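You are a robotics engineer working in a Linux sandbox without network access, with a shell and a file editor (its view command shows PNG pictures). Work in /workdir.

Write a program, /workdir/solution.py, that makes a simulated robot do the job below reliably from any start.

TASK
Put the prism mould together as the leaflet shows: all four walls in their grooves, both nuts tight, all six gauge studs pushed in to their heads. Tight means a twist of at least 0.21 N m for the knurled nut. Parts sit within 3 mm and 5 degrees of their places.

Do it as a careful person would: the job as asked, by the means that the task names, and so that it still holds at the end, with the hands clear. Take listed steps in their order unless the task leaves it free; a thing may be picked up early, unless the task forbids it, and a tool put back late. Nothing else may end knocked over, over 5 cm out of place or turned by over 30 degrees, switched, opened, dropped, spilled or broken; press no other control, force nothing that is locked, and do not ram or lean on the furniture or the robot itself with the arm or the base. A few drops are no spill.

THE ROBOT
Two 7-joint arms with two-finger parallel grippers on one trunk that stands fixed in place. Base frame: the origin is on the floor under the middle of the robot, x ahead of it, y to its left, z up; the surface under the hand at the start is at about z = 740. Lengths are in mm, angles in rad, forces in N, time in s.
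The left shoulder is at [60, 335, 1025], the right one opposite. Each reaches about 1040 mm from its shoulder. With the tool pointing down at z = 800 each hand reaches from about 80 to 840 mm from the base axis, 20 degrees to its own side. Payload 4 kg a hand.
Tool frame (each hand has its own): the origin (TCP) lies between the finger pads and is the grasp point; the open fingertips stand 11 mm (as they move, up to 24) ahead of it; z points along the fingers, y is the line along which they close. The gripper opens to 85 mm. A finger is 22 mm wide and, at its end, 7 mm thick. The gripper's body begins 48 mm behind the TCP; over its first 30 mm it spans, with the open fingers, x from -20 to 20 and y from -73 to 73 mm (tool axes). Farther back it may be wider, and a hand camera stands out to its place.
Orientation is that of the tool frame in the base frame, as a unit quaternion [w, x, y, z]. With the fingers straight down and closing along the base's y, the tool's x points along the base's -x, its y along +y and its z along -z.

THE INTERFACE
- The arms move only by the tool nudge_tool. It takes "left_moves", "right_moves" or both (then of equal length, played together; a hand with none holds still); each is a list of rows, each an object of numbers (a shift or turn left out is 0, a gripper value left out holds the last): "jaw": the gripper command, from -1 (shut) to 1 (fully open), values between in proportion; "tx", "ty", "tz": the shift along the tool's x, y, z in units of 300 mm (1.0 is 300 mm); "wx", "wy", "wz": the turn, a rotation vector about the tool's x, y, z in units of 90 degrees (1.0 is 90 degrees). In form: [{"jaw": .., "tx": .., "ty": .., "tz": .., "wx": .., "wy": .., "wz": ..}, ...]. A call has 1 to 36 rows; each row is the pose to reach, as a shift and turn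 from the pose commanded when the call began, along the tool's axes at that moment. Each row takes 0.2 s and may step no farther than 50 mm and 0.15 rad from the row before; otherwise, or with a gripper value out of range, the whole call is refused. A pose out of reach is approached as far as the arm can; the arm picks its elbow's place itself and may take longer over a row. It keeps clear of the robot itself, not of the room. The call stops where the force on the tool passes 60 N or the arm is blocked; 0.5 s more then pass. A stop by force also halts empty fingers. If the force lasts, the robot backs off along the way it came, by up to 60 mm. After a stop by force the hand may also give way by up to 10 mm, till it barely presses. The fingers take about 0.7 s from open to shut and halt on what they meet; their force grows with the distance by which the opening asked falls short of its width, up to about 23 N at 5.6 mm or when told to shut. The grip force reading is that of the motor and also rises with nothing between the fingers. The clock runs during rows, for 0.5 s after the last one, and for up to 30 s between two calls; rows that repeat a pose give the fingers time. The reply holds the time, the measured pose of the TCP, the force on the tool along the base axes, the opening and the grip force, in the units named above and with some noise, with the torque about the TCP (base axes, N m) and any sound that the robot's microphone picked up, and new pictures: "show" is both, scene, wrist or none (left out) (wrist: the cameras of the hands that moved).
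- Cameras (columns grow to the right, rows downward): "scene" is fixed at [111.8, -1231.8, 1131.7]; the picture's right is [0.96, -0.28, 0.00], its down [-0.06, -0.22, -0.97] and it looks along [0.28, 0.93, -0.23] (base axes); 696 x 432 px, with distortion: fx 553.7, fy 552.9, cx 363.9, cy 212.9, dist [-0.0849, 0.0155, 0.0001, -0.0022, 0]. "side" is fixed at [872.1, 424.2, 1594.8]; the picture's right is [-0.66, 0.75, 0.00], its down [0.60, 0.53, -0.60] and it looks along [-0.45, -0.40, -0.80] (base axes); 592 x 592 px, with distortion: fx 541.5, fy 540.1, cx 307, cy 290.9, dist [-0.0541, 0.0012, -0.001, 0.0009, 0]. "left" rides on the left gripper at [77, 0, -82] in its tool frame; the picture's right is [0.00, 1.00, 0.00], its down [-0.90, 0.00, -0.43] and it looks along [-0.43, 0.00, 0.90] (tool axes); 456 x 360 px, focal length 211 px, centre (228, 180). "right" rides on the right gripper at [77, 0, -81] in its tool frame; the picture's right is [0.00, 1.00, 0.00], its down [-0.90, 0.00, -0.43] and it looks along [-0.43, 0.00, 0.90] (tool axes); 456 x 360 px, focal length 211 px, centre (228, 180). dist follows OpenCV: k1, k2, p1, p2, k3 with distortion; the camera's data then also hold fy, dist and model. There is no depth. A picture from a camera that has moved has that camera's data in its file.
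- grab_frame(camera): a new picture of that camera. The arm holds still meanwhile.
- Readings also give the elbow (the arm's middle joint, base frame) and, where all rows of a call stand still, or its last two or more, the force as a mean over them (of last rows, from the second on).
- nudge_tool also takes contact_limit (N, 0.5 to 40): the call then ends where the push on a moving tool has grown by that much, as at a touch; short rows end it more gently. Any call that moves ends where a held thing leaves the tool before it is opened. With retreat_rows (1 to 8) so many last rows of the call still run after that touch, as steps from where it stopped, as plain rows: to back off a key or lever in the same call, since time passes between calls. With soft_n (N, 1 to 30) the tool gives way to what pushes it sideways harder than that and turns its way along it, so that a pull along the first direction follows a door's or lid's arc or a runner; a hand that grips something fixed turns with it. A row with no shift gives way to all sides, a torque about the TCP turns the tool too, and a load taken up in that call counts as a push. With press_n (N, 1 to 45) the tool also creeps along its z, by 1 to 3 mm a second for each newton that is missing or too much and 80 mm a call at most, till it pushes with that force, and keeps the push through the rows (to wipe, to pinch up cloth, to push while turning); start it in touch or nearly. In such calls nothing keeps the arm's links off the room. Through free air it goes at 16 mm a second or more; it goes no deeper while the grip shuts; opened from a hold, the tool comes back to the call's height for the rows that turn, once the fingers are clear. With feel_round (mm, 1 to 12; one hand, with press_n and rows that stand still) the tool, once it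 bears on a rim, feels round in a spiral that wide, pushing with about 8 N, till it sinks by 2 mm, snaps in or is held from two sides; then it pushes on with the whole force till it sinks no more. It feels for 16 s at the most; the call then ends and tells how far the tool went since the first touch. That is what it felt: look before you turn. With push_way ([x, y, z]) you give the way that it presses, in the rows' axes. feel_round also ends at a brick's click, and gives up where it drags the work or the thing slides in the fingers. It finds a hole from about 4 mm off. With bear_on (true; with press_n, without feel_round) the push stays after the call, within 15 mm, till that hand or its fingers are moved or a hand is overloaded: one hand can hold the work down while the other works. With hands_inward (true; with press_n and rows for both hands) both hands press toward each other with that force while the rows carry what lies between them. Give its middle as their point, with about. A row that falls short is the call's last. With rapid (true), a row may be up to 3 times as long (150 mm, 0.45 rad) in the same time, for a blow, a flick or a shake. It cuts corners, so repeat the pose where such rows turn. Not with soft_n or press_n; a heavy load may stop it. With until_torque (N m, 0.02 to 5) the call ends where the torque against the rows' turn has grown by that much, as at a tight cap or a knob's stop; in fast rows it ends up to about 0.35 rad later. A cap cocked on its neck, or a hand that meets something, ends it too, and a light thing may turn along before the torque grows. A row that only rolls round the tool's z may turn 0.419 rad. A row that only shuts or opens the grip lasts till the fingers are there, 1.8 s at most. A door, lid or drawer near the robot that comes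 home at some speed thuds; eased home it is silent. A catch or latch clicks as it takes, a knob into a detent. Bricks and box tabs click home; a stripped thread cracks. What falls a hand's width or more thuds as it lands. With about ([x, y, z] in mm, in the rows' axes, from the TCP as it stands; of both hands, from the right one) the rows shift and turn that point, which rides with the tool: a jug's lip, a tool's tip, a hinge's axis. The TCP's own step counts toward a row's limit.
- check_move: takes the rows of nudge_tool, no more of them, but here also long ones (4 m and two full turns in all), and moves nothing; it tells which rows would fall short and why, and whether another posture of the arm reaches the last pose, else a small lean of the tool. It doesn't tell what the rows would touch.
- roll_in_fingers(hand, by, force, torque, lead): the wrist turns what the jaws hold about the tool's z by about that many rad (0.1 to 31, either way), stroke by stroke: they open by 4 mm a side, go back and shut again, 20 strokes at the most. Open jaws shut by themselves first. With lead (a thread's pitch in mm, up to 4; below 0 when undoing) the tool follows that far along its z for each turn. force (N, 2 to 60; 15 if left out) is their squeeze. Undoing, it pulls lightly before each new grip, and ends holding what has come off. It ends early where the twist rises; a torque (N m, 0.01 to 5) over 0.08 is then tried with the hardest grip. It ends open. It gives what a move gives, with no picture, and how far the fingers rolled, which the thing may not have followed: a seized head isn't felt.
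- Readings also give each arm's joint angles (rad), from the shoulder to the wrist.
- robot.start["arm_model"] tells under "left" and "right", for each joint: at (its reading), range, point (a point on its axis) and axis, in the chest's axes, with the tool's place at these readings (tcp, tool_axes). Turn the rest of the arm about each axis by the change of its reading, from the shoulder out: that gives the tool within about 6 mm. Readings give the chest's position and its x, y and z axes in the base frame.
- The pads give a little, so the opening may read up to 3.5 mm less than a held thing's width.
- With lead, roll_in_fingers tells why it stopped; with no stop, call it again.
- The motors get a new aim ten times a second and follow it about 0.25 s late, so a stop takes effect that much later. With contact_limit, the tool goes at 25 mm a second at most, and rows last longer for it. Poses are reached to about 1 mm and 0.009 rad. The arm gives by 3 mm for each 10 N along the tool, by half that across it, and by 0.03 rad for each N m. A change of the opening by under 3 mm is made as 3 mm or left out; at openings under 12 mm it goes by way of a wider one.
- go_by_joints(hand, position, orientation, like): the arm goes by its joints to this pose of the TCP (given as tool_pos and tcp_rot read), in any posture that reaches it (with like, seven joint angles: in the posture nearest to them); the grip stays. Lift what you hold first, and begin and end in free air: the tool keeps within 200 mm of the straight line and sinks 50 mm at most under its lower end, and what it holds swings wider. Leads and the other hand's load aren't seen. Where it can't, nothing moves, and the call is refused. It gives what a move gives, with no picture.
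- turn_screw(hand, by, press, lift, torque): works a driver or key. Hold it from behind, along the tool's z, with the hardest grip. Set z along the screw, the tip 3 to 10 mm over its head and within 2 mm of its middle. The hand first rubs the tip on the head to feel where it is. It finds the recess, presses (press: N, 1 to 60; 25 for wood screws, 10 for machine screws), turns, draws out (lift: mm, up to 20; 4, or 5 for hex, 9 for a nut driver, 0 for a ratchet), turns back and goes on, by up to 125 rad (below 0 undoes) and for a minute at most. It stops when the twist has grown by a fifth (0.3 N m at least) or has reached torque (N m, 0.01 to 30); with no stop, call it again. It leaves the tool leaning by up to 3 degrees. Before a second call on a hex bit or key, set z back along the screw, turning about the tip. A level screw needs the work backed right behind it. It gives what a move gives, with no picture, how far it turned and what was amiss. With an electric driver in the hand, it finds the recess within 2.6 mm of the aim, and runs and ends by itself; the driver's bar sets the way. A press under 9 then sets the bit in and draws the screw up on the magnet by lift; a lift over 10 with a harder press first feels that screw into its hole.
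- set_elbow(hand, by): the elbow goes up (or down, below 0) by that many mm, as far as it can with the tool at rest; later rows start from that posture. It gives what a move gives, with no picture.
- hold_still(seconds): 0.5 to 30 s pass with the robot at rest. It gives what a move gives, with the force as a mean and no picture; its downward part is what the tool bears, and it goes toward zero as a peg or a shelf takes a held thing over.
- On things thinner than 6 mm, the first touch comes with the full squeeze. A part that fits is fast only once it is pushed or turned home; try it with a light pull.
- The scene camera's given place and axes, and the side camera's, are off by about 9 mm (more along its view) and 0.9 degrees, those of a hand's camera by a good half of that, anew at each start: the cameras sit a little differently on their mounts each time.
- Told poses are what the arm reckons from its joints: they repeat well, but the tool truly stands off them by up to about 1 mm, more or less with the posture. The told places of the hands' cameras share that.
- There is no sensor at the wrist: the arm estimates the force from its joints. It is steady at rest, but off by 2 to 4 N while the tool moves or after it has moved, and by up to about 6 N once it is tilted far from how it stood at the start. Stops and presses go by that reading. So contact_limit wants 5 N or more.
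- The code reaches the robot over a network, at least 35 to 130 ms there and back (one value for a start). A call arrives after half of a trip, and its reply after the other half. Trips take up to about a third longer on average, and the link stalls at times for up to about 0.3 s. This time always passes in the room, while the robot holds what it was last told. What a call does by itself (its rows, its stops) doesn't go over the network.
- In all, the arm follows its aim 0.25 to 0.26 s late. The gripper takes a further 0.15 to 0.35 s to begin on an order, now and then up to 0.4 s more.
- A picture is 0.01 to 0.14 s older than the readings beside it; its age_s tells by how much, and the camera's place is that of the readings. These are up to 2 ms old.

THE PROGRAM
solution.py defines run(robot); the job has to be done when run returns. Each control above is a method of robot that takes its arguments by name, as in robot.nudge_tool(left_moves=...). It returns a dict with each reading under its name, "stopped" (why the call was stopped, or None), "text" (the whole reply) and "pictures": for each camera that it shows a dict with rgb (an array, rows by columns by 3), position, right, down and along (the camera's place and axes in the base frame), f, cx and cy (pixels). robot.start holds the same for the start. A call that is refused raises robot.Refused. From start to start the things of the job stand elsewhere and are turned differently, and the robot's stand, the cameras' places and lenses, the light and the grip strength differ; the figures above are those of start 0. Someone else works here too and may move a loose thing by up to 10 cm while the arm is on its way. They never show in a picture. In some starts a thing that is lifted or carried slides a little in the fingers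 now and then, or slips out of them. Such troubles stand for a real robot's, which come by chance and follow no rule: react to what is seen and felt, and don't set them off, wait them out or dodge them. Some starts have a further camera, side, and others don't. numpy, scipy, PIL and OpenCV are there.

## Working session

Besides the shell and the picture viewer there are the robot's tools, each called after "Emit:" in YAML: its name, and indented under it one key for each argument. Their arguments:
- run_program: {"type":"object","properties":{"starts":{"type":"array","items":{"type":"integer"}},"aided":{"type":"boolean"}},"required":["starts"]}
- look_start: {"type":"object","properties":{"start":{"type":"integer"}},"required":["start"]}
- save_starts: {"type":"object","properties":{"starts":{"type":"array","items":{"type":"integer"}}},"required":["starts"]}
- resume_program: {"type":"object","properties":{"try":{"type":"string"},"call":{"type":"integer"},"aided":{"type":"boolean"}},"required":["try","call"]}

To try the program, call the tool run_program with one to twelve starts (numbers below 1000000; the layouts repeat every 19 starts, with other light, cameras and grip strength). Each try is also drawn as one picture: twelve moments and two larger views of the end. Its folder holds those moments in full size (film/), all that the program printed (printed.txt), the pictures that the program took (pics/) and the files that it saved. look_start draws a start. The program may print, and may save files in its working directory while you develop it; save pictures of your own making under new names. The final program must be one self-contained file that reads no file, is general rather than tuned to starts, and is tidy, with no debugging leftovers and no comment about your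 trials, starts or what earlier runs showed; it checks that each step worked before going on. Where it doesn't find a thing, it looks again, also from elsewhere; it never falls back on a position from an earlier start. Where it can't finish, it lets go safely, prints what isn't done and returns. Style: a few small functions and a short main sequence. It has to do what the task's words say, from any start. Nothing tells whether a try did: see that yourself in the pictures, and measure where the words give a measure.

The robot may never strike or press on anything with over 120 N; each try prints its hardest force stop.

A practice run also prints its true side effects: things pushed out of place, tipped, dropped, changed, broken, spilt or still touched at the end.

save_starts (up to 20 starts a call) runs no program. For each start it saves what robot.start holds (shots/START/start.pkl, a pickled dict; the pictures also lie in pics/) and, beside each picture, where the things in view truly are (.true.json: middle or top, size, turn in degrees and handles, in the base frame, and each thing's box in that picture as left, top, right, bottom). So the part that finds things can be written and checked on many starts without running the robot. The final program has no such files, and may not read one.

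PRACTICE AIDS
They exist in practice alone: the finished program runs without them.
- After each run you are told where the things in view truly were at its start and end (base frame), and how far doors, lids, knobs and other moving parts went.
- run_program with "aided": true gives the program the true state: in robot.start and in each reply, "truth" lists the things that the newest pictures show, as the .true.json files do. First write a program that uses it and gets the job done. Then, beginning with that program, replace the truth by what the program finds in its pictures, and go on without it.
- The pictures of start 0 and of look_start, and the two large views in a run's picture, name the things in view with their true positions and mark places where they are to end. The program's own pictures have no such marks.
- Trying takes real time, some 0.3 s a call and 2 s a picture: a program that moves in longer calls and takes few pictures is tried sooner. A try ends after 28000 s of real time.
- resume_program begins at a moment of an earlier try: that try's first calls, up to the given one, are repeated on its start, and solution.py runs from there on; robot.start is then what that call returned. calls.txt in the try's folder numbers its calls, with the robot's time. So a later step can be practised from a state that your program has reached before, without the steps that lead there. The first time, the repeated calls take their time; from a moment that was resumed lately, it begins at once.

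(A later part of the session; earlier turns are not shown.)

```bash
cd /workdir; cat src/c_w_find.py src/d_hand.py
```

```text
# ---------------------------------------------------------------- finding

REST_PLAY = spread((5, 4, 0.2), (0, 0, 6))
HEIGHTS = TABLE + np.arange(2, 100, 2.5)
CLEAR_SIGHT = 0.64


def on_table(points):
    return (points[..., 0] > 230) & (points[..., 0] < 1000) & (abs(points[..., 1]) < 750)


def likeness(shape, poses, views, count=130, others=()):
    """For each pose, how well the pictures show the shape's edges and colour there (0 to 1)."""
    samples = shape.samples[np.random.default_rng(0).permutation(len(shape.samples))[:count]].astype(np.float32)
    point, along, face1, face2 = (samples[:, k:k + 3] for k in (0, 3, 6, 9))
    sums = np.zeros((4, len(poses)))
    for view, first in itertools.product(views, range(0, len(poses), 1000)):
        relative = (inv(view.camera) @ poses[first:first + 1000]).astype(np.float32)
        rotation, origin = relative[:, :3, :3].transpose(0, 2, 1), relative[:, None, :3, 3]
        eye = -(rotation @ relative[:, :3, 3:])[..., 0]
        front1, front2 = eye @ face1.T > dot(point, face1), eye @ face2.T > dot(point, face2)
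        seen, top = point @ rotation + origin, shape.top @ rotation + origin
        edges, free = view.edge_at(seen, along @ rotation)
        weight = np.where(front1 != front2, 1, 0.5 * samples[:, 12] * front1) * free * view.unhidden(seen, others)
        inside = view.index(view.pixels(top))
        shown = view.free[inside] & view.unhidden(top, others)
        nearness = (300 / np.maximum(origin[:, 0, 2], 200)) ** 2
        sums[:, first:first + 1000] += nearness * np.array([
            dot(weight, edges), weight.sum(1), (view.colours[shape.colour][inside] & shown).sum(1), shown.sum(1)])
    return sums[0] / (sums[1] + 0.03 * count) * np.minimum(1, 1.5 * sums[2] / (sums[3] + 0.5))


def likeliest(shape, poses, views, count):
    poses = np.reshape(poses, (-1, 4, 4))
    return poses[np.argsort(-likeness(shape, poses, views, 60))[:count]]


def along_line(shape, a, b):
    """Frames on the line from a to b at which the middle of a long edge may lie."""
    length, line = norm(b - a), heading((a + b) / 2, b - a)
    if not (0.5 * shape.half[0] < length < 2.2 * shape.half[0] and on_table(a) and on_table(b)):
        return []
    play = max(shape.half[0] - length / 2, 0) + 3
    return [line @ shift(slide) for slide in np.linspace(-play, play, 2 + int(play / 2.5))]


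def resting_guesses(shape, rest, view):
    """Poses of a thing at rest: on each patch of brass, or with a long edge on a line of the picture."""
    if shape.colour == "brass":
        turned = np.array([turn("z", yaw) @ rest for yaw in range(0, 360, 360 if shape is NUT else 10)])
        return [pose for x, y, _ in view.ground(view.blobs("brass"), rest[2, 3]) for pose in shift(x, y) @ turned]
    poses, (low, high) = [], (shape.boxes[0, 0], np.maximum(shape.boxes[0, 1], shape.half * (1, 1, 0)))
    for _, y, z in apply(rest, [(0, y, z) for y in (low[1], high[1]) for z in (low[2], high[2])]):
        from_edge = np.array([turn("z", way) @ shift(0, -y, -z) @ rest for way in (0, 180)])
        for a, b in view.ground(view.segments.reshape(-1, 2), z).reshape(-1, 2, 3):
            poses += [pose for middle in along_line(shape, a, b) for pose in middle @ from_edge]
    return poses


def line_in_space(segment, view, views):
    """Of the lines that look like a segment of one view, the ends of the one that all views show best."""
    ends = np.stack([view.ground(segment, z) for z in HEIGHTS], 1).astype(np.float32)
    a, b = np.repeat(ends[0], len(HEIGHTS), 0)[:, None], np.tile(ends[1], (len(HEIGHTS), 1))[:, None]
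    points = a + np.linspace(0.05, 0.95, 8)[:, None] * (b - a)
    support = sum(dot(*other.edge_at(apply(inv(other.camera), points), (b - a) @ other.camera[:3, :3]))
                  for other in views)
    return a[support.argmax(), 0], b[support.argmax(), 0]


def fallen_bar_guesses(shape, view, views, others):
    """Poses of a bar at any slope and roll, with a long edge on a line that belongs to no known thing."""
    from_edge = np.array([turn("z", way) @ turn("x", roll) @ shift(0, y, -shape.half[2]) for way in (0, 180)
                          for roll in np.arange(0, 360, 7.5) for y in (-shape.half[1], shape.half[1])])
    poses = []
    for segment in view.segments[norm(view.segments[:, 0] - view.segments[:, 1], axis=1) > 22]:
        a, b = line_in_space(segment, view, views)
        middles = along_line(shape, a, b)
        if middles and all(other.distance(np.array([a, b])).max() > 3 for other in others):
            line = heading((a + b) / 2, b - a)
            rolls = inv(line) @ likeliest(shape, line @ from_edge, views, 6)
            poses += list(likeliest(shape, [middle @ rolls for middle in middles], views, 12))
    return poses


def fallen_brass_guesses(shape, view, views, others):
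    """Poses of a small part turned in any way, at the height where all views show a patch of brass."""
    turns = np.array([heading((0, 0, 0), (np.cos(yaw), np.sin(yaw), np.tan(slope))) @ turn("y", 90 * (shape is NUT))
                      for slope in np.arange(-90, 91, 15) * DEG
                      for yaw in np.arange(0, 360, 10 / max(np.cos(slope), 0.01)) * DEG])
    depths = [cv2.distanceTransform(np.uint8(other.colours["brass"]), cv2.DIST_L2, 3) for other in views]
    poses = []
    for blob in view.blobs("brass"):
        points = np.vstack([view.ground([blob], z) for z in HEIGHTS])
        support = sum(np.sqrt(depth[other.index(other.project(points))]) for other, depth in zip(views, depths))
        points = points[np.argsort(-support)[:4]]
        if all(other.distance(points[:1])[0] > 1 for other in others):
            poses += list(likeliest(shape, [shift(*point) @ turns for point in points], views, 100))
    return poses


def askew_play(shape):
    return spread((3, 3, 3), (6, 3, 3) if shape in BARS else (15, 15, 15))


def best_fits(shape, poses, views, others, sigma, tries, reaches=(3, 2, 1.3)):
    """Fit the likeliest of the poses that differ from each other; the clearest things come first."""
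    poses = np.reshape(poses, (-1, 4, 4))
    scores, things = likeness(shape, poses, views), []
    while len(things) < tries and len(poses) and scores.max() > 0.2:
        thing = Thing(shape, poses[scores.argmax()])
        offsets = inv(thing.pose) @ poses
        facing = offsets[:, shape.facing, shape.facing]
        alike = (norm(offsets[:, :3, 3] / (3, 1, 1), axis=1) < 5) & ((abs(facing) if shape is WALL else facing) > 0.9)
        poses, scores = poses[~alike], scores[~alike]
        share = fit([thing], views, sigma, thing.pose if sigma[3] > DEG else None, others, reaches)
        thing.score = np.sqrt(share * likeness(shape, thing.pose[None], views, 600, others)[0])
        things.append(thing)
    found = []
    for thing in sorted(things, key=lambda thing: -thing.score):
        body = apply(thing.pose, shape.inside)
        if body[:, 2].min() > TABLE and all(other.distance(body).min() > -0.5 for other in [*found, *others]):
            found.append(thing)
    return found


def find(shape, rests, views, count, others=(), least=CLEAR_SIGHT):
    """Up to `count` things of this shape that lie in one of the given ways, the clearest first."""
    poses = [pose for view in views for pose in likeliest(
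        shape, [guess for rest in rests for guess in resting_guesses(shape, rest, view)], [view], 400)]
    things = best_fits(shape, poses, views, others, REST_PLAY, 3 * count + 3) if count else []
    return [thing for thing in things if thing.score > least][:count]


def find_near(shape, poses, views, others, sigma):
    """The thing that the pictures show at or beside one of the poses, if there is one."""
    nearby = [shift(x, y) @ pose for pose in poses for x, y in itertools.product(range(-8, 9, 2), repeat=2)]
    return best_fits(shape, nearby, views, others, sigma, 4)[:1]


def find_fallen(shape, views, others):
    """Things of this shape that lie in any way at all, the clearest first."""
    guesses = fallen_bar_guesses if shape in BARS else fallen_brass_guesses
    poses = [pose for view in views for pose in guesses(shape, view, views, others)]
    return best_fits(shape, poses, views, others, askew_play(shape), 16, (5, 3, 2, 1.3))
# ---------------------------------------------------------------- arms

UPPER_ARM, FOREARM, WRIST_TO_TCP, LONGEST_SPAN = 420.8, 314.3, 309.5, 728.0
FULL_OPENING, EMPTY = 85.0, 2.5


def split_turn(pose):
    """A tool's orientation as a yaw (degrees) and a lean from straight down (rotation vector)."""
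    axis = np.cross((0, 0, -1), pose[:3, 2])
    lean = unit(axis) * np.arccos(np.clip(-pose[2, 2], -1, 1))
    upright = Rotation.from_rotvec(-lean).as_matrix() @ pose[:3, :3]
    return np.arctan2(-upright[1, 0], -upright[0, 0]) / DEG, lean


def tool_pose(position, yaw, lean=(0, 0, 0)):
    return twist(np.r_[position, lean]) @ turn("z", yaw) @ DOWN


def between(a, b, mm=40.0, radians=0.13, windings=0, ease=False):
    """Poses from a to b in a straight line, in steps no longer than those given."""
    (yaw_a, lean_a), (yaw_b, lean_b) = split_turn(a), split_turn(b)
    swing = (yaw_b - yaw_a + 180) % 360 - 180 + 360 * windings
    count = max(norm(b[:3, 3] - a[:3, 3]) / mm, (abs(swing) * DEG + norm(lean_b - lean_a)) / radians)
    steps = np.ones(max(1, int(np.ceil(count))))
    if ease and len(steps) > 1:
        steps = np.r_[0.4, steps, 0.4]
    return [tool_pose(a[:3, 3] + s * (b[:3, 3] - a[:3, 3]), yaw_a + s * swing, lean_a + s * (lean_b - lean_a))
            for s in np.cumsum(steps) / steps.sum()]


class Hand:
    """One arm with its gripper and camera."""

    def __init__(self, robot, side):
        self.robot, self.side = robot, side
        self.sign = 1 if side == "left" else -1
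        self.shoulder = np.add(robot.start["chest position"], robot.start["arm_model"][side]["point"][1])
        self.reply = robot.start
        self.mount, self.bias, self.calibrated = CAMERA_MOUNT, np.zeros(3), False
        self.offsets = []
        self.held = self.grip = None
        self.first_view = self.view()
        self.aim = self.pose

    def read(self, name):
        return np.array(self.reply[f"{self.side}_{name}"])

    def told_pose(self):
        w, x, y, z = self.read("tcp_rot")
        return frame(Rotation.from_quat([x, y, z, w]).as_matrix(), self.read("tool_pos"))

    @property
    def pose(self):
        """The tool's pose, made to agree with the told places of its camera."""
        told, offset = self.told_pose(), np.mean(self.offsets[-12:], 0)
        return frame(twist(offset)[:3, :3] @ told[:3, :3], told[:3, 3] + offset[:3] + self.bias)

    @property
    def opening(self):
        return float(self.read("grip_width"))

    @property
    def force(self):
        return self.read("ft_force")

    def view(self):
        view, told = View(self, self.reply["pictures"][self.side]), self.told_pose()
        self.offsets.append(twist_of(frame(view.told[:3, :3] @ told[:3, :3].T, view.told[:3, 3] - told[:3, 3])))
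        return view

    def nudge(self, steps, opening=None, **options):
        """Play poses given relative to the tool; tells whether they ran without a stop."""
        rows = []
        for step in steps:
            v = twist_of(step) / np.repeat([300, np.pi / 2], 3)
            rows.append(dict(zip(("tx", "ty", "tz", "wx", "wy", "wz"), v.tolist())))
            if opening is not None:
                rows[-1]["jaw"] = float(np.clip(2 * opening / FULL_OPENING - 1, -1, 1))
        self.reply = self.robot.nudge_tool(**{f"{self.side}_moves": rows}, **options)
        self.track(self.aim @ steps[-1])
        if self.held and self.opening < EMPTY:
            raise Trouble(f"the {self.release().shape.name} slipped out")
        return not self.reply["stopped"]

    def release(self):
        """Note that the hand holds nothing now; gives what it held."""
        part, self.held = self.held, None
        if part:
            part.pose = self.pose @ inv(self.grip)
        return part

    def track(self, aim):
        """Keep a smoothed estimate of the commanded pose, which the arm follows in coarse steps."""
        distance, angle = apart(aim, self.pose)
        if distance > 3 or angle > 1.2 or self.reply["stopped"]:
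            self.aim = self.pose
        else:
            self.aim = aim @ twist(twist_of(inv(aim) @ self.pose) * np.repeat([0.4, 0.2], 3))

    def look(self):
        self.nudge([np.eye(4)], show="wrist")
        return self.view()

    def set_opening(self, opening):
        self.nudge([np.eye(4)] * 2, opening)

    def follow(self, path, opening=None, **options):
        """Go through poses given in the base frame; tells whether the last one was reached."""
        for chunk in np.array_split(path, -(-len(path) // 36)):
            if not self.nudge(inv(self.aim) @ chunk, opening, **options):
                return False
            distance, angle = apart(self.pose, chunk[-1])
            if distance > 6 or angle > 3:
                return False
        return True

    def move(self, target, mm=40.0, radians=0.13, **options):
        return self.follow(between(self.aim, target, mm, radians, ease=True), **options)

    def within_reach(self, pose):
        """The pose, leaned away from the shoulder as far as it takes to reach it."""
        outward = np.cross((0, 0, -1), unit(np.r_[(pose[:3, 3] - self.shoulder)[:2], 0]))
        for lean in np.arange(0, 45, 0.5):
            leaned = frame(twist(np.r_[0, 0, 0, outward * lean * DEG])[:3, :3] @ pose[:3, :3], pose[:3, 3])
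            if self.posture(leaned)[0] < LONGEST_SPAN:
                break
        return leaned

    def posture(self, pose):
        """With the elbow up: the shoulder's distance to the wrist, the wrist's bend and its spin."""
        axis = pose[:3, 2]
        span = pose[:3, 3] - WRIST_TO_TCP * axis - self.shoulder
        length = norm(span)
        along = span / length
        up = unit(np.array([0, 0, 1.0]) - along * along[2])
        cosine = np.clip((length ** 2 + FOREARM ** 2 - UPPER_ARM ** 2) / (2 * length * FOREARM), -1, 1)
        forearm = along * cosine - up * np.sqrt(1 - cosine ** 2)
        spin = np.arctan2(forearm @ pose[:3, 1], forearm @ pose[:3, 0])
        return length, np.arccos(forearm @ axis), -spin

    def strain(self, pose):
        """How awkward a pose is for the arm: 0 is easy, infinite is out of reach."""
        length, bend, spin = self.posture(pose)
        if not 270 < length < LONGEST_SPAN + 8 or not 0.25 < bend < 1.95 or abs(spin) > 2.88:
            return np.inf
        return (max(0, length - 690) / 12 + 20 * (length > LONGEST_SPAN)
                + max(0, abs(spin) - 2.5) * 4 + max(0, bend - 1.8) * 10)

    def sweep(self, corners):
        """A path through the poses that turns the way round which the last joint allows."""
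        spin = self.sign * self.read("joint angles")[6]
        path, here = [], self.aim
        for corner in corners:
            options = []
            for windings in (0, -1, 1):
                leg = between(here, corner, windings=windings, ease=True)
                spins = np.unwrap([spin] + [self.posture(pose)[2] for pose in [here] + leg])
                options.append((abs(spins[-1]), spins[-1], leg))
            _, spin, leg = min(options, key=lambda option: option[0])
            path, here = path + leg, corner
        return path
```

```bash
cd /workdir; cat src/e_bench.py src/f_handle.py
```

```text
# ---------------------------------------------------------------- knowing the table

RESTS = {BASE: [shift(z=TABLE + BASE_THICKNESS)], LEAFLET: [shift(z=TABLE + 132.7) @ turn("x", 59.3)],
         PLATE: [shift(z=TABLE + 20)], WALL: [shift(z=TABLE + 20), shift(z=TABLE + 26)],
         NUT: [shift(z=TABLE + 9.7)], STUD: [shift(z=TABLE + 7)]}
COUNTS = {LEAFLET: 1, PLATE: 2, WALL: 4, NUT: 2, STUD: 6}
MOUNT_PLAY = spread((5, 5, 5), (0.6, 0.6, 0.6))
BASE_PLAY = spread((10, 10, 0.3), (0, 0, 3))
OVER_ALL = TABLE + 82


class Bench:
    """The two hands and what is known of the things on the table."""

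    def __init__(self, robot):
        self.robot = robot
        self.hands = [Hand(robot, "right"), Hand(robot, "left")]
        self.things, self.lost, self.overviews, self.failed_grips = [], [], [], []

    @property
    def base(self):
        return self.things[0]

    @property
    def mould(self):
        return [thing for thing in self.things if thing.placed]

    def loose(self, shape):
        return [thing for thing in self.things if thing.shape is shape and not (thing.placed or thing.askew)]

    def missing(self, shape):
        return COUNTS[shape] - sum(thing.shape is shape for thing in self.things)

    def move_mould(self, pose):
        change = pose @ inv(self.base.pose)
        for part in self.mould:
            part.pose = change @ part.pose

    def other(self, hand):
        return self.hands[hand is self.hands[0]]

    def bare(self, points):
        """Whether the pictures show empty table at all of these points."""
        votes = np.zeros(len(points))
        for view in self.overviews:
            where = view.index(view.project(points))
            votes += view.free[where] * np.where(view.colours["table"][where], 1, -0.5)
        return (votes > 0).all()

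    def vacate(self, part):
        """Note that the table is bare where a part lay directly on it."""
        for view in self.overviews if apply(part.pose, part.shape.points)[:, 2].min() < TABLE + 3 else ():
            view.colours["table"] |= view.silhouette(part, 12)

    def clearance(self, points, but=None):
        """The least distance from the points to the table top or to a thing."""
        least = points[:, 2].min() - TABLE
        for thing in self.things:
            near = norm(points - thing.at, axis=1) < norm(thing.shape.boxes, axis=2).max() + 30
            if thing is not but and near.any():
                least = min(least, thing.distance(points[near]).min())
        return least


def carried_points(hand):
    """Points of the hand and of what it holds, in the tool's frame."""
    points = hand_points(round(hand.opening) if hand.held else FULL_OPENING)
    if hand.held:
        points = np.vstack([points, apply(inv(hand.grip), hand.held.shape.points)])
    return points


def raised(hand, pose, floor=OVER_ALL):
    """The pose, lifted till the hand and its load are above the floor."""
    return hand.within_reach(shift(z=max(0, floor - apply(pose, carried_points(hand))[:, 2].min())) @ pose)


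def travel(bench, hand, target, opening=None):
    """Bring the tool to a pose over the top of everything, going round the leaflet if need be."""
    def drawn_back(pose):
        return shift(x=min(0, 520 - pose[0, 3])) @ pose

    points = carried_points(hand)
    if not hand.move(raised(hand, hand.aim), 20):
        raise Trouble("the hand is held back")
    for floor, detour in ((OVER_ALL, False), (OVER_ALL, True), (OVER_ALL + 100, True), (OVER_ALL + 200, True)):
        start, end = raised(hand, hand.aim, floor), raised(hand, target, floor)
        path = hand.sweep([start, drawn_back(start), drawn_back(end), end] if detour else [end])
        if min(bench.clearance(apply(pose, points), hand.held) for pose in path) > 7:
            break
    else:
        raise Trouble("there is no free way for the hand")
    if not hand.follow(path + between(end, target, 25, ease=True), opening):
        raise Trouble("the arm did not get where it was sent")


def take_over(bench, hand):
    """Get the other hand out of the way."""
    other = bench.other(hand)
    parking = tool_pose((380, other.sign * 520, 1060), other.sign * 80)
    if apart(other.pose, parking)[0] > 20:
        travel(bench, other, parking, FULL_OPENING)


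def view_of(bench, hand, point, distance, yaw):
    """A picture of a point from about the given distance and side."""
    outward = np.cross((0, 0, -1), unit(np.r_[(point - hand.shoulder)[:2], 0]))
    options = []
    for swing, lean in itertools.product((0, 20, -20, 40, -40, 70, -70), (0, 10, 20, 30, 40)):
        pose = tool_pose((0, 0, 0), yaw + swing, outward * lean * DEG)
        pose[:3, 3] = point - apply(pose @ CAMERA_MOUNT, unit(np.array([0, -0.33, 1])) * distance)
        if bench.clearance(apply(pose, carried_points(hand))) > 25:
            options.append((hand.strain(pose) + abs(swing) / 20 + lean / 10, pose))
    if cheapest(options)[0] == np.inf:
        return []
    travel(bench, hand, cheapest(options)[1], FULL_OPENING)
    return [hand.look()]


def side_views(bench, hand, offsets):
    """Pictures from where the hand is and from either side of that."""
    middle, views = hand.aim, []
    sideways = unit(middle[:3, 1] * (1, 1, 0))
    for offset in offsets:
        pose = hand.within_reach(shift(*sideways * offset) @ middle)
        if offset == 0 or bench.clearance(apply(pose, carried_points(hand)), hand.held) > 5:
            hand.move(pose, 20)
            views.append(hand.look())
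    return views


def overview(bench, hand, swing):
    """Pictures of the hand's half of the table."""
    take_over(bench, hand)
    stations = ((460, 430, 90), (720, 420, 40), (720, 130, 0), (430, 170, 90))
    return [view for x, y, yaw in stations
            for view in view_of(bench, hand, np.array([x, hand.sign * y, TABLE]), 385, hand.sign * (yaw + swing))]


def find_base(views):
    """The base, seen by a camera that is not yet calibrated."""
    hand, trials = views[0].hand, []
    guesses = [thing for view in views for thing in find(BASE, RESTS[BASE], [view], 1, least=0.3)]
    for guess, quarter in itertools.product(sorted(guesses, key=lambda thing: -thing.score)[:4], (0, 90)):
        pose = guess.pose @ turn("z", quarter)
        share = fit([Thing(BASE, pose)], views, BASE_PLAY, reaches=(10, 7, 5, 3, 2, 1.3), mount_sigma=MOUNT_PLAY)
        trials.append((-share, pose))
        hand.mount = CAMERA_MOUNT
    if not trials:
        raise Trouble("the base is not in sight")
    return Thing(BASE, cheapest(trials)[1])


def calibrate(bench, hand, views, swing):
    """Find how the camera sits on the hand from these pictures and more of the base; gives all of them."""
    base = find_base(views)
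    for yaw in (20, 110, 200, 280):
        views = views + view_of(bench, hand, base.at, 290, hand.sign * (yaw + swing))
    share = fit([base], views, BASE_PLAY, reaches=(20, 14, 10, 7, 5, 3, 2, 1.3, 1.3), mount_sigma=MOUNT_PLAY)
    note("calibrate", hand.side, share, base.at)
    if share < 0.8:
        hand.mount = CAMERA_MOUNT
        raise Trouble("the pictures of the base do not agree")
    hand.calibrated = base.placed = True
    if bench.things and norm(bench.base.at - base.at) < 4:
        hand.bias = (bench.base.at - base.at) * (1, 1, 0)
        hand.aim = hand.pose
    else:
        bench.things = [base]
    return views


def see_mould(bench, views, play=1.0):
    """Measure where the mould stands, and tell how well the pictures agree with that."""
    level = shift(z=RESTS[BASE][0][2, 3] - bench.base.at[2]) @ upright(bench.base.pose) @ inv(bench.base.pose)
    landmarks = [part for part in bench.mould if part.shape in (BASE, PLATE)]
    others = [thing for thing in bench.things if thing is not views[0].hand.held and thing not in landmarks]
    group = [Thing(part.shape, level @ part.pose) for part in landmarks]
    share = fit(group, views, spread((play, play, 1), (0.15, 0.15, 0.3 * play)), others=others)
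    note("mould", share, fmt(inv(bench.base.pose) @ group[0].pose), group[0].at)
    bench.move_mould(group[0].pose)
    return share


def find_mould(bench, views):
    """Find the mould where it was or wherever it has been moved to."""
    before, trials = bench.base.pose, []
    for pose in [before] + [base.pose for base in find(BASE, RESTS[BASE], views, 2, least=0.3)]:
        bench.move_mould(nearest([pose @ turn("z", yaw) for yaw in range(0, 360, 90)], before))
        see_mould(bench, views, 1 if pose is before else 4)
        trials.append((-see_mould(bench, views) - 0.03 * (pose is before), bench.base.pose))
    doubt, pose = cheapest(trials)
    bench.move_mould(pose if doubt < -0.55 else before)
    if doubt >= -0.55:
        raise Trouble("the mould is not in sight")


def take_stock(bench, views):
    """Find the loose things that lie as they should, and keep in mind where the others were last."""
    before = [thing for thing in bench.things if not thing.placed]
    lost, unclear = [thing for thing in bench.lost if bench.missing(thing.shape)], []
    bench.things, bench.overviews = bench.mould + bench.loose(LEAFLET), views
    for shape in COUNTS:
        for thing in find(shape, RESTS[shape], views, bench.missing(shape), bench.things, least=0.45):
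            (bench.things if thing.score > CLEAR_SIGHT else unclear).append(thing)
        note("stock", shape.name, *[f"{t.at.round()} {t.score:.2f}" for t in bench.things + unclear if t.shape is shape and not t.placed])
    bench.lost = [thing for thing in before
                  if all(norm(thing.at - other.at) > 8 for other in bench.loose(thing.shape))] + lost + unclear


def look_round(bench, swing):
    """Find the mould and the loose things."""
    views = []
    for hand in bench.hands:
        seen = overview(bench, hand, swing)
        views += seen if hand.calibrated else calibrate(bench, hand, seen + [hand.first_view] * (not swing), swing)
    find_mould(bench, views)
    take_stock(bench, views)


# ---------------------------------------------------------------- choosing grips

Grip = namedtuple("Grip", "cost pose width")
Move = namedtuple("Move", "cost hand grip goal part approach", defaults=[None] * 5)
TWINS = {shape: [turn("z", yaw) for yaw in range(0, 360, step)]
         for shape, step in ((PLATE, 360), (WALL, 180), (NUT, 15), (STUD, 360))}
GAP = 14


def grip_at(cost, x, z, pitch, width, face=np.eye(4), spin=0):
    """A grip with the fingertips at a point under a face, leaning about the line along which they close."""
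    tool = shift(x, 0, z) @ turn("y", pitch) @ DOWN @ turn("z", spin) @ shift(z=-fingertip(width))
    return Grip(cost, face @ tool, width)


def grips(shape, slides=(0, -12, 12)):
    """The ways to hold a part from its top."""
    ways = []
    for pitch in range(-28, 29, 7):
        cost, sine = abs(pitch) / 7, np.sin(pitch * DEG)
        corner = 11 * abs(sine)
        if shape is NUT:
            ways.append(grip_at(7 * cost, 0, max(-6, corner - 7.5), pitch, 28))
        elif shape is STUD:
            x = -3.5 - max(pitch, 0) * 0.42
            ways += [grip_at(cost, x, corner - 4.7, pitch, 15, spin=spin) for spin in (0, 180)]
        elif shape is WALL:
            ways += [grip_at(cost + abs(x) / 4, x - 13 * sine, corner - 5, pitch, 10) for x in slides]
        else:
            ways += [grip_at(cost + abs(x) / 4, x - 13 * sine, 6, pitch, 16, turn("z", yaw))
                     for x in slides for yaw in (0, 180)]
    return ways


def approaches(shape, grip):
    """The tool's poses at a part that end in this grip once the fingers have turned it square, with their costs."""
    pads = apply(grip.pose, (0, 0, fingertip(grip.width) - 7))
    rolls = {NUT: (0,), STUD: (0, 4, -4, 8, -8)}.get(shape, (0, 6, -6, 12, -12))
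    return [(abs(roll) / 2, twin @ shift(*pads - grip.pose[:3, 2] * abs(roll) / 4) @ turn("x", roll)
             @ shift(*-pads) @ grip.pose) for roll in rolls for twin in TWINS[shape]]


def effort(bench, hand, part, tool, width, rise):
    """What it costs to have the opened hand at a part; infinite if it cannot be there."""
    strain = max(hand.strain(tool), hand.strain(shift(z=rise) @ tool))
    if strain == np.inf:
        return strain
    points = apply(tool, hand_points(round(width) + GAP))
    room = bench.clearance(points[points[:, 2] > TABLE + 8], part)
    if room < 1 or points[:, 2].min() < TABLE + 0.5:
        return np.inf
    failures = sum(abs((tool - other) * (80, 80, 80, 1)).max() < 6 for other in bench.failed_grips)
    return strain + max(0, 6 - room) * (part.shape is not STUD or room < 2) + 4 * failures


def deliveries(bench, part, pose, rise):
    """The ways to leave a part at a pose, the best first; the camera should be over the mould."""
    goals = [(abs(roll) / 15, pose @ twin @ turn("x", roll)) for twin in TWINS[part.shape]
             for roll in (range(-30, 31, 10) if part.shape is STUD else (0,))]
    moves = []
    for hand, grip in itertools.product(bench.hands, grips(part.shape)):
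        price, goal = cheapest((price + effort(bench, hand, part, goal @ grip.pose, grip.width, rise)
                                + norm((goal @ grip.pose @ CAMERA_MOUNT)[:2, 3] - bench.base.at[:2]) / 100, goal)
                               for price, goal in goals)
        if price < np.inf:
            moves.append(Move(grip.cost + price, hand, grip, goal))
    return sorted(moves, key=lambda move: move.cost)


def best_move(bench, part, start, moves):
    """The cheapest of these moves once the taking of a part lying at a pose is counted in."""
    best = Move(np.inf)
    for move in moves:
        for price, approach in approaches(part.shape, move.grip) if move.cost < best.cost else ():
            if move.cost + price < best.cost:
                price += effort(bench, move.hand, part, start @ approach, move.grip.width, 12)
                best = cheapest([best, move._replace(cost=move.cost + price, part=part, approach=approach)])
    return best


def free_spots(bench, part, rest):
    """Poses in which the part could rest on bare table, those between the two arms first."""
    x, y = part.shape.half[:2] + ((10, 28) if part.shape in BARS else (20, 35))
    patch = np.array(list(itertools.product(np.linspace(-x, x, 9), np.linspace(-y, y, 5), [TABLE])))
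    spots = itertools.product(range(380, 730, 35), range(-490, 500, 35))
    for spot in sorted(spots, key=lambda spot: norm(np.subtract(spot, (430, 0)))):
        for pose in (shift(*spot) @ turn("z", yaw) for yaw in range(0, 360, 90)):
            points = apply(pose, patch)
            if bench.clearance(points + (0, 0, 12), part) > 11 and bench.bare(points):
                yield pose @ rest


def plan(bench, shape, moves):
    """Which part to take for one of these moves, and whether it goes straight there or first to a better spot."""
    parts = bench.loose(shape)
    relay = Move(np.inf)
    direct = cheapest([relay] + [best_move(bench, part, part.pose, moves) for part in parts])
    for part in parts[:3] if moves and direct.cost > moves[0].cost + 6 else ():
        for spot in itertools.islice(free_spots(bench, part, RESTS[shape][0]), 24):
            onward = best_move(bench, part, spot, moves).cost + 4
            if onward + 1 < min(direct.cost, relay.cost - 2):
                move = best_move(bench, part, part.pose, deliveries(bench, part, spot, 20))
                relay = cheapest([relay, move._replace(cost=move.cost + onward)])
    note("plan", shape.name, direct.cost, relay.cost)
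    if min(direct.cost, relay.cost) == np.inf:
        raise Trouble(f"no hand can take a {shape.name} to its place")
    return cheapest([direct, relay]), direct.cost <= relay.cost


# ---------------------------------------------------------------- holding

BRASS_SLIDE = spread((0.1, 0.2, 1.5), (0.1, 1.5, 0.15))
SLIDES = {PLATE: [(spread((1, 0.2, 1.5), (0.1, 8, 0.15)), 5), (spread((1.5, 0.2, 1.5), (0.1, 1.5, 0.15)), 0.5)],
          WALL: [(spread((0.1, 0.2, 1.5), (0.1, 8, 0.15)), 9)], NUT: [(BRASS_SLIDE, 1)], STUD: [(BRASS_SLIDE, 1)]}


def at_rest(part):
    """The poses in which the part would lie as it should where it is."""
    return [shift(z=-part.at[2]) @ upright(part.pose) @ rest for rest in RESTS[part.shape]]


def look_closely(bench, hand, part):
    """Measure a part from just above it."""
    views = side_views(bench, hand, (38, -38, 0) if part.shape is WALL or part.askew else (0,))
    poses, sigma = ([part.pose], askew_play(part.shape) / 2) if part.askew else (at_rest(part), REST_PLAY)
    seen = find_near(part.shape, poses, views, [thing for thing in bench.things if thing is not part], sigma)
    note("close look", *[f"{t.score:.2f} {fmt(inv(part.pose) @ t.pose)}" for t in seen])
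    if not seen or seen[0].score < 0.55:
        raise Trouble(f"the {part.shape.name} is no longer where it was")
    part.pose = seen[0].pose


def close_on(bench, hand, part, target, grip):
    """Bring the open fingers round a part and shut them."""
    hand.move(hand.within_reach(target @ shift(z=-36)), 15, opening=grip.width + GAP)
    hand.set_opening(grip.width + GAP)
    if hand.move(target, 5, contact_limit=10):
        hand.set_opening(0)
    note("gripped", hand.opening, hand.read("gripper_force"), fmt(inv(target) @ hand.pose))
    if not (-4 < hand.opening - grip.width < 3 or (part.askew and part.shape is STUD and hand.opening > EMPTY)):
        bench.failed_grips.append(target)
        raise Trouble(f"the fingers missed the {part.shape.name}")
    hand.held = part
    hand.grip = grip.pose @ twist(twist_of(inv(target) @ hand.pose) * (1, 0, 1, 0, 1, 0))


def take_hold(bench, move, look=True):
    hand, part = move.hand, move.part
    note("==", part.shape.name, hand.side, part.at, "width", move.grip.width, "cost", move.cost, "lean", split_turn(part.pose @ move.approach)[1] / DEG)
    take_over(bench, hand)
    travel(bench, hand, hand.within_reach(shift(z=76) @ part.pose @ move.approach), FULL_OPENING)
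    if look:
        look_closely(bench, hand, part)
    close_on(bench, hand, part, part.pose @ move.approach, move.grip)
    lengthwise = 0.1 if part.shape is WALL else 2
    hand.grip = measure_grip(bench, hand, hand.look(), spread((lengthwise, 0.8, 0.1), (0.1, 0.05, 0.4)))


def pick(bench, move):
    take_hold(bench, move)
    bench.vacate(move.part)
    move.hand.move(move.hand.within_reach(shift(z=25) @ move.hand.pose), 6)


def measure_grip(bench, hand, view, sigma):
    """The tool's pose in the frame of the held part, as a picture shows it."""
    part = Thing(hand.held.shape, view.tool @ inv(hand.grip))
    if abs(hand.grip[1, 1]) > 0.9:
        pads = frame(part.pose[:3, :3], apply(view.tool, (0, 0, 16)))
        fit([part], [view], sigma, about=pads, others=bench.mould, reaches=(6, 3, 2, 1.3))
    note("held", fmt(hand.grip @ inv(view.tool) @ part.pose), hand.opening, hand.force)
    return inv(part.pose) @ view.tool


def see_held(bench, hand, views):
    """Follow the part if its ends have moved in the fingers beyond doubt, and mask it in the views."""
    part = hand.held
    ends = np.outer((-1, 1), part.shape.half * (1, 0, 0))
    for sigma, doubt in SLIDES[part.shape]:
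        grip = measure_grip(bench, hand, views[-1], sigma)
        if abs(apply(hand.grip @ inv(grip), ends) - ends).max() > doubt:
            note("   moved")
            hand.grip = grip
            break
    for view in views:
        part.pose = view.tool @ inv(hand.grip)
        view.free = view.free & ~view.silhouette(part, 2)


def let_go(hand, distance=24):
    """Open the fingers and draw them back."""
    hand.set_opening(hand.opening + (GAP if hand.release() else 6))
    hand.move(hand.within_reach(hand.aim @ shift(z=-distance)), 8)


def set_down(bench, hand, spot):
    part = hand.held
    travel(bench, hand, hand.within_reach(shift(z=50) @ spot @ hand.grip))
    see_held(bench, hand, [hand.look()])
    if hand.move(hand.within_reach(shift(z=6) @ spot @ hand.grip), 5, contact_limit=8):
        hand.move(shift(z=-1.5) @ spot @ hand.grip, 1.5, contact_limit=6)
    let_go(hand, 32)
    part.pose, part.askew = spot, spot[2, 2] < 0.9
```

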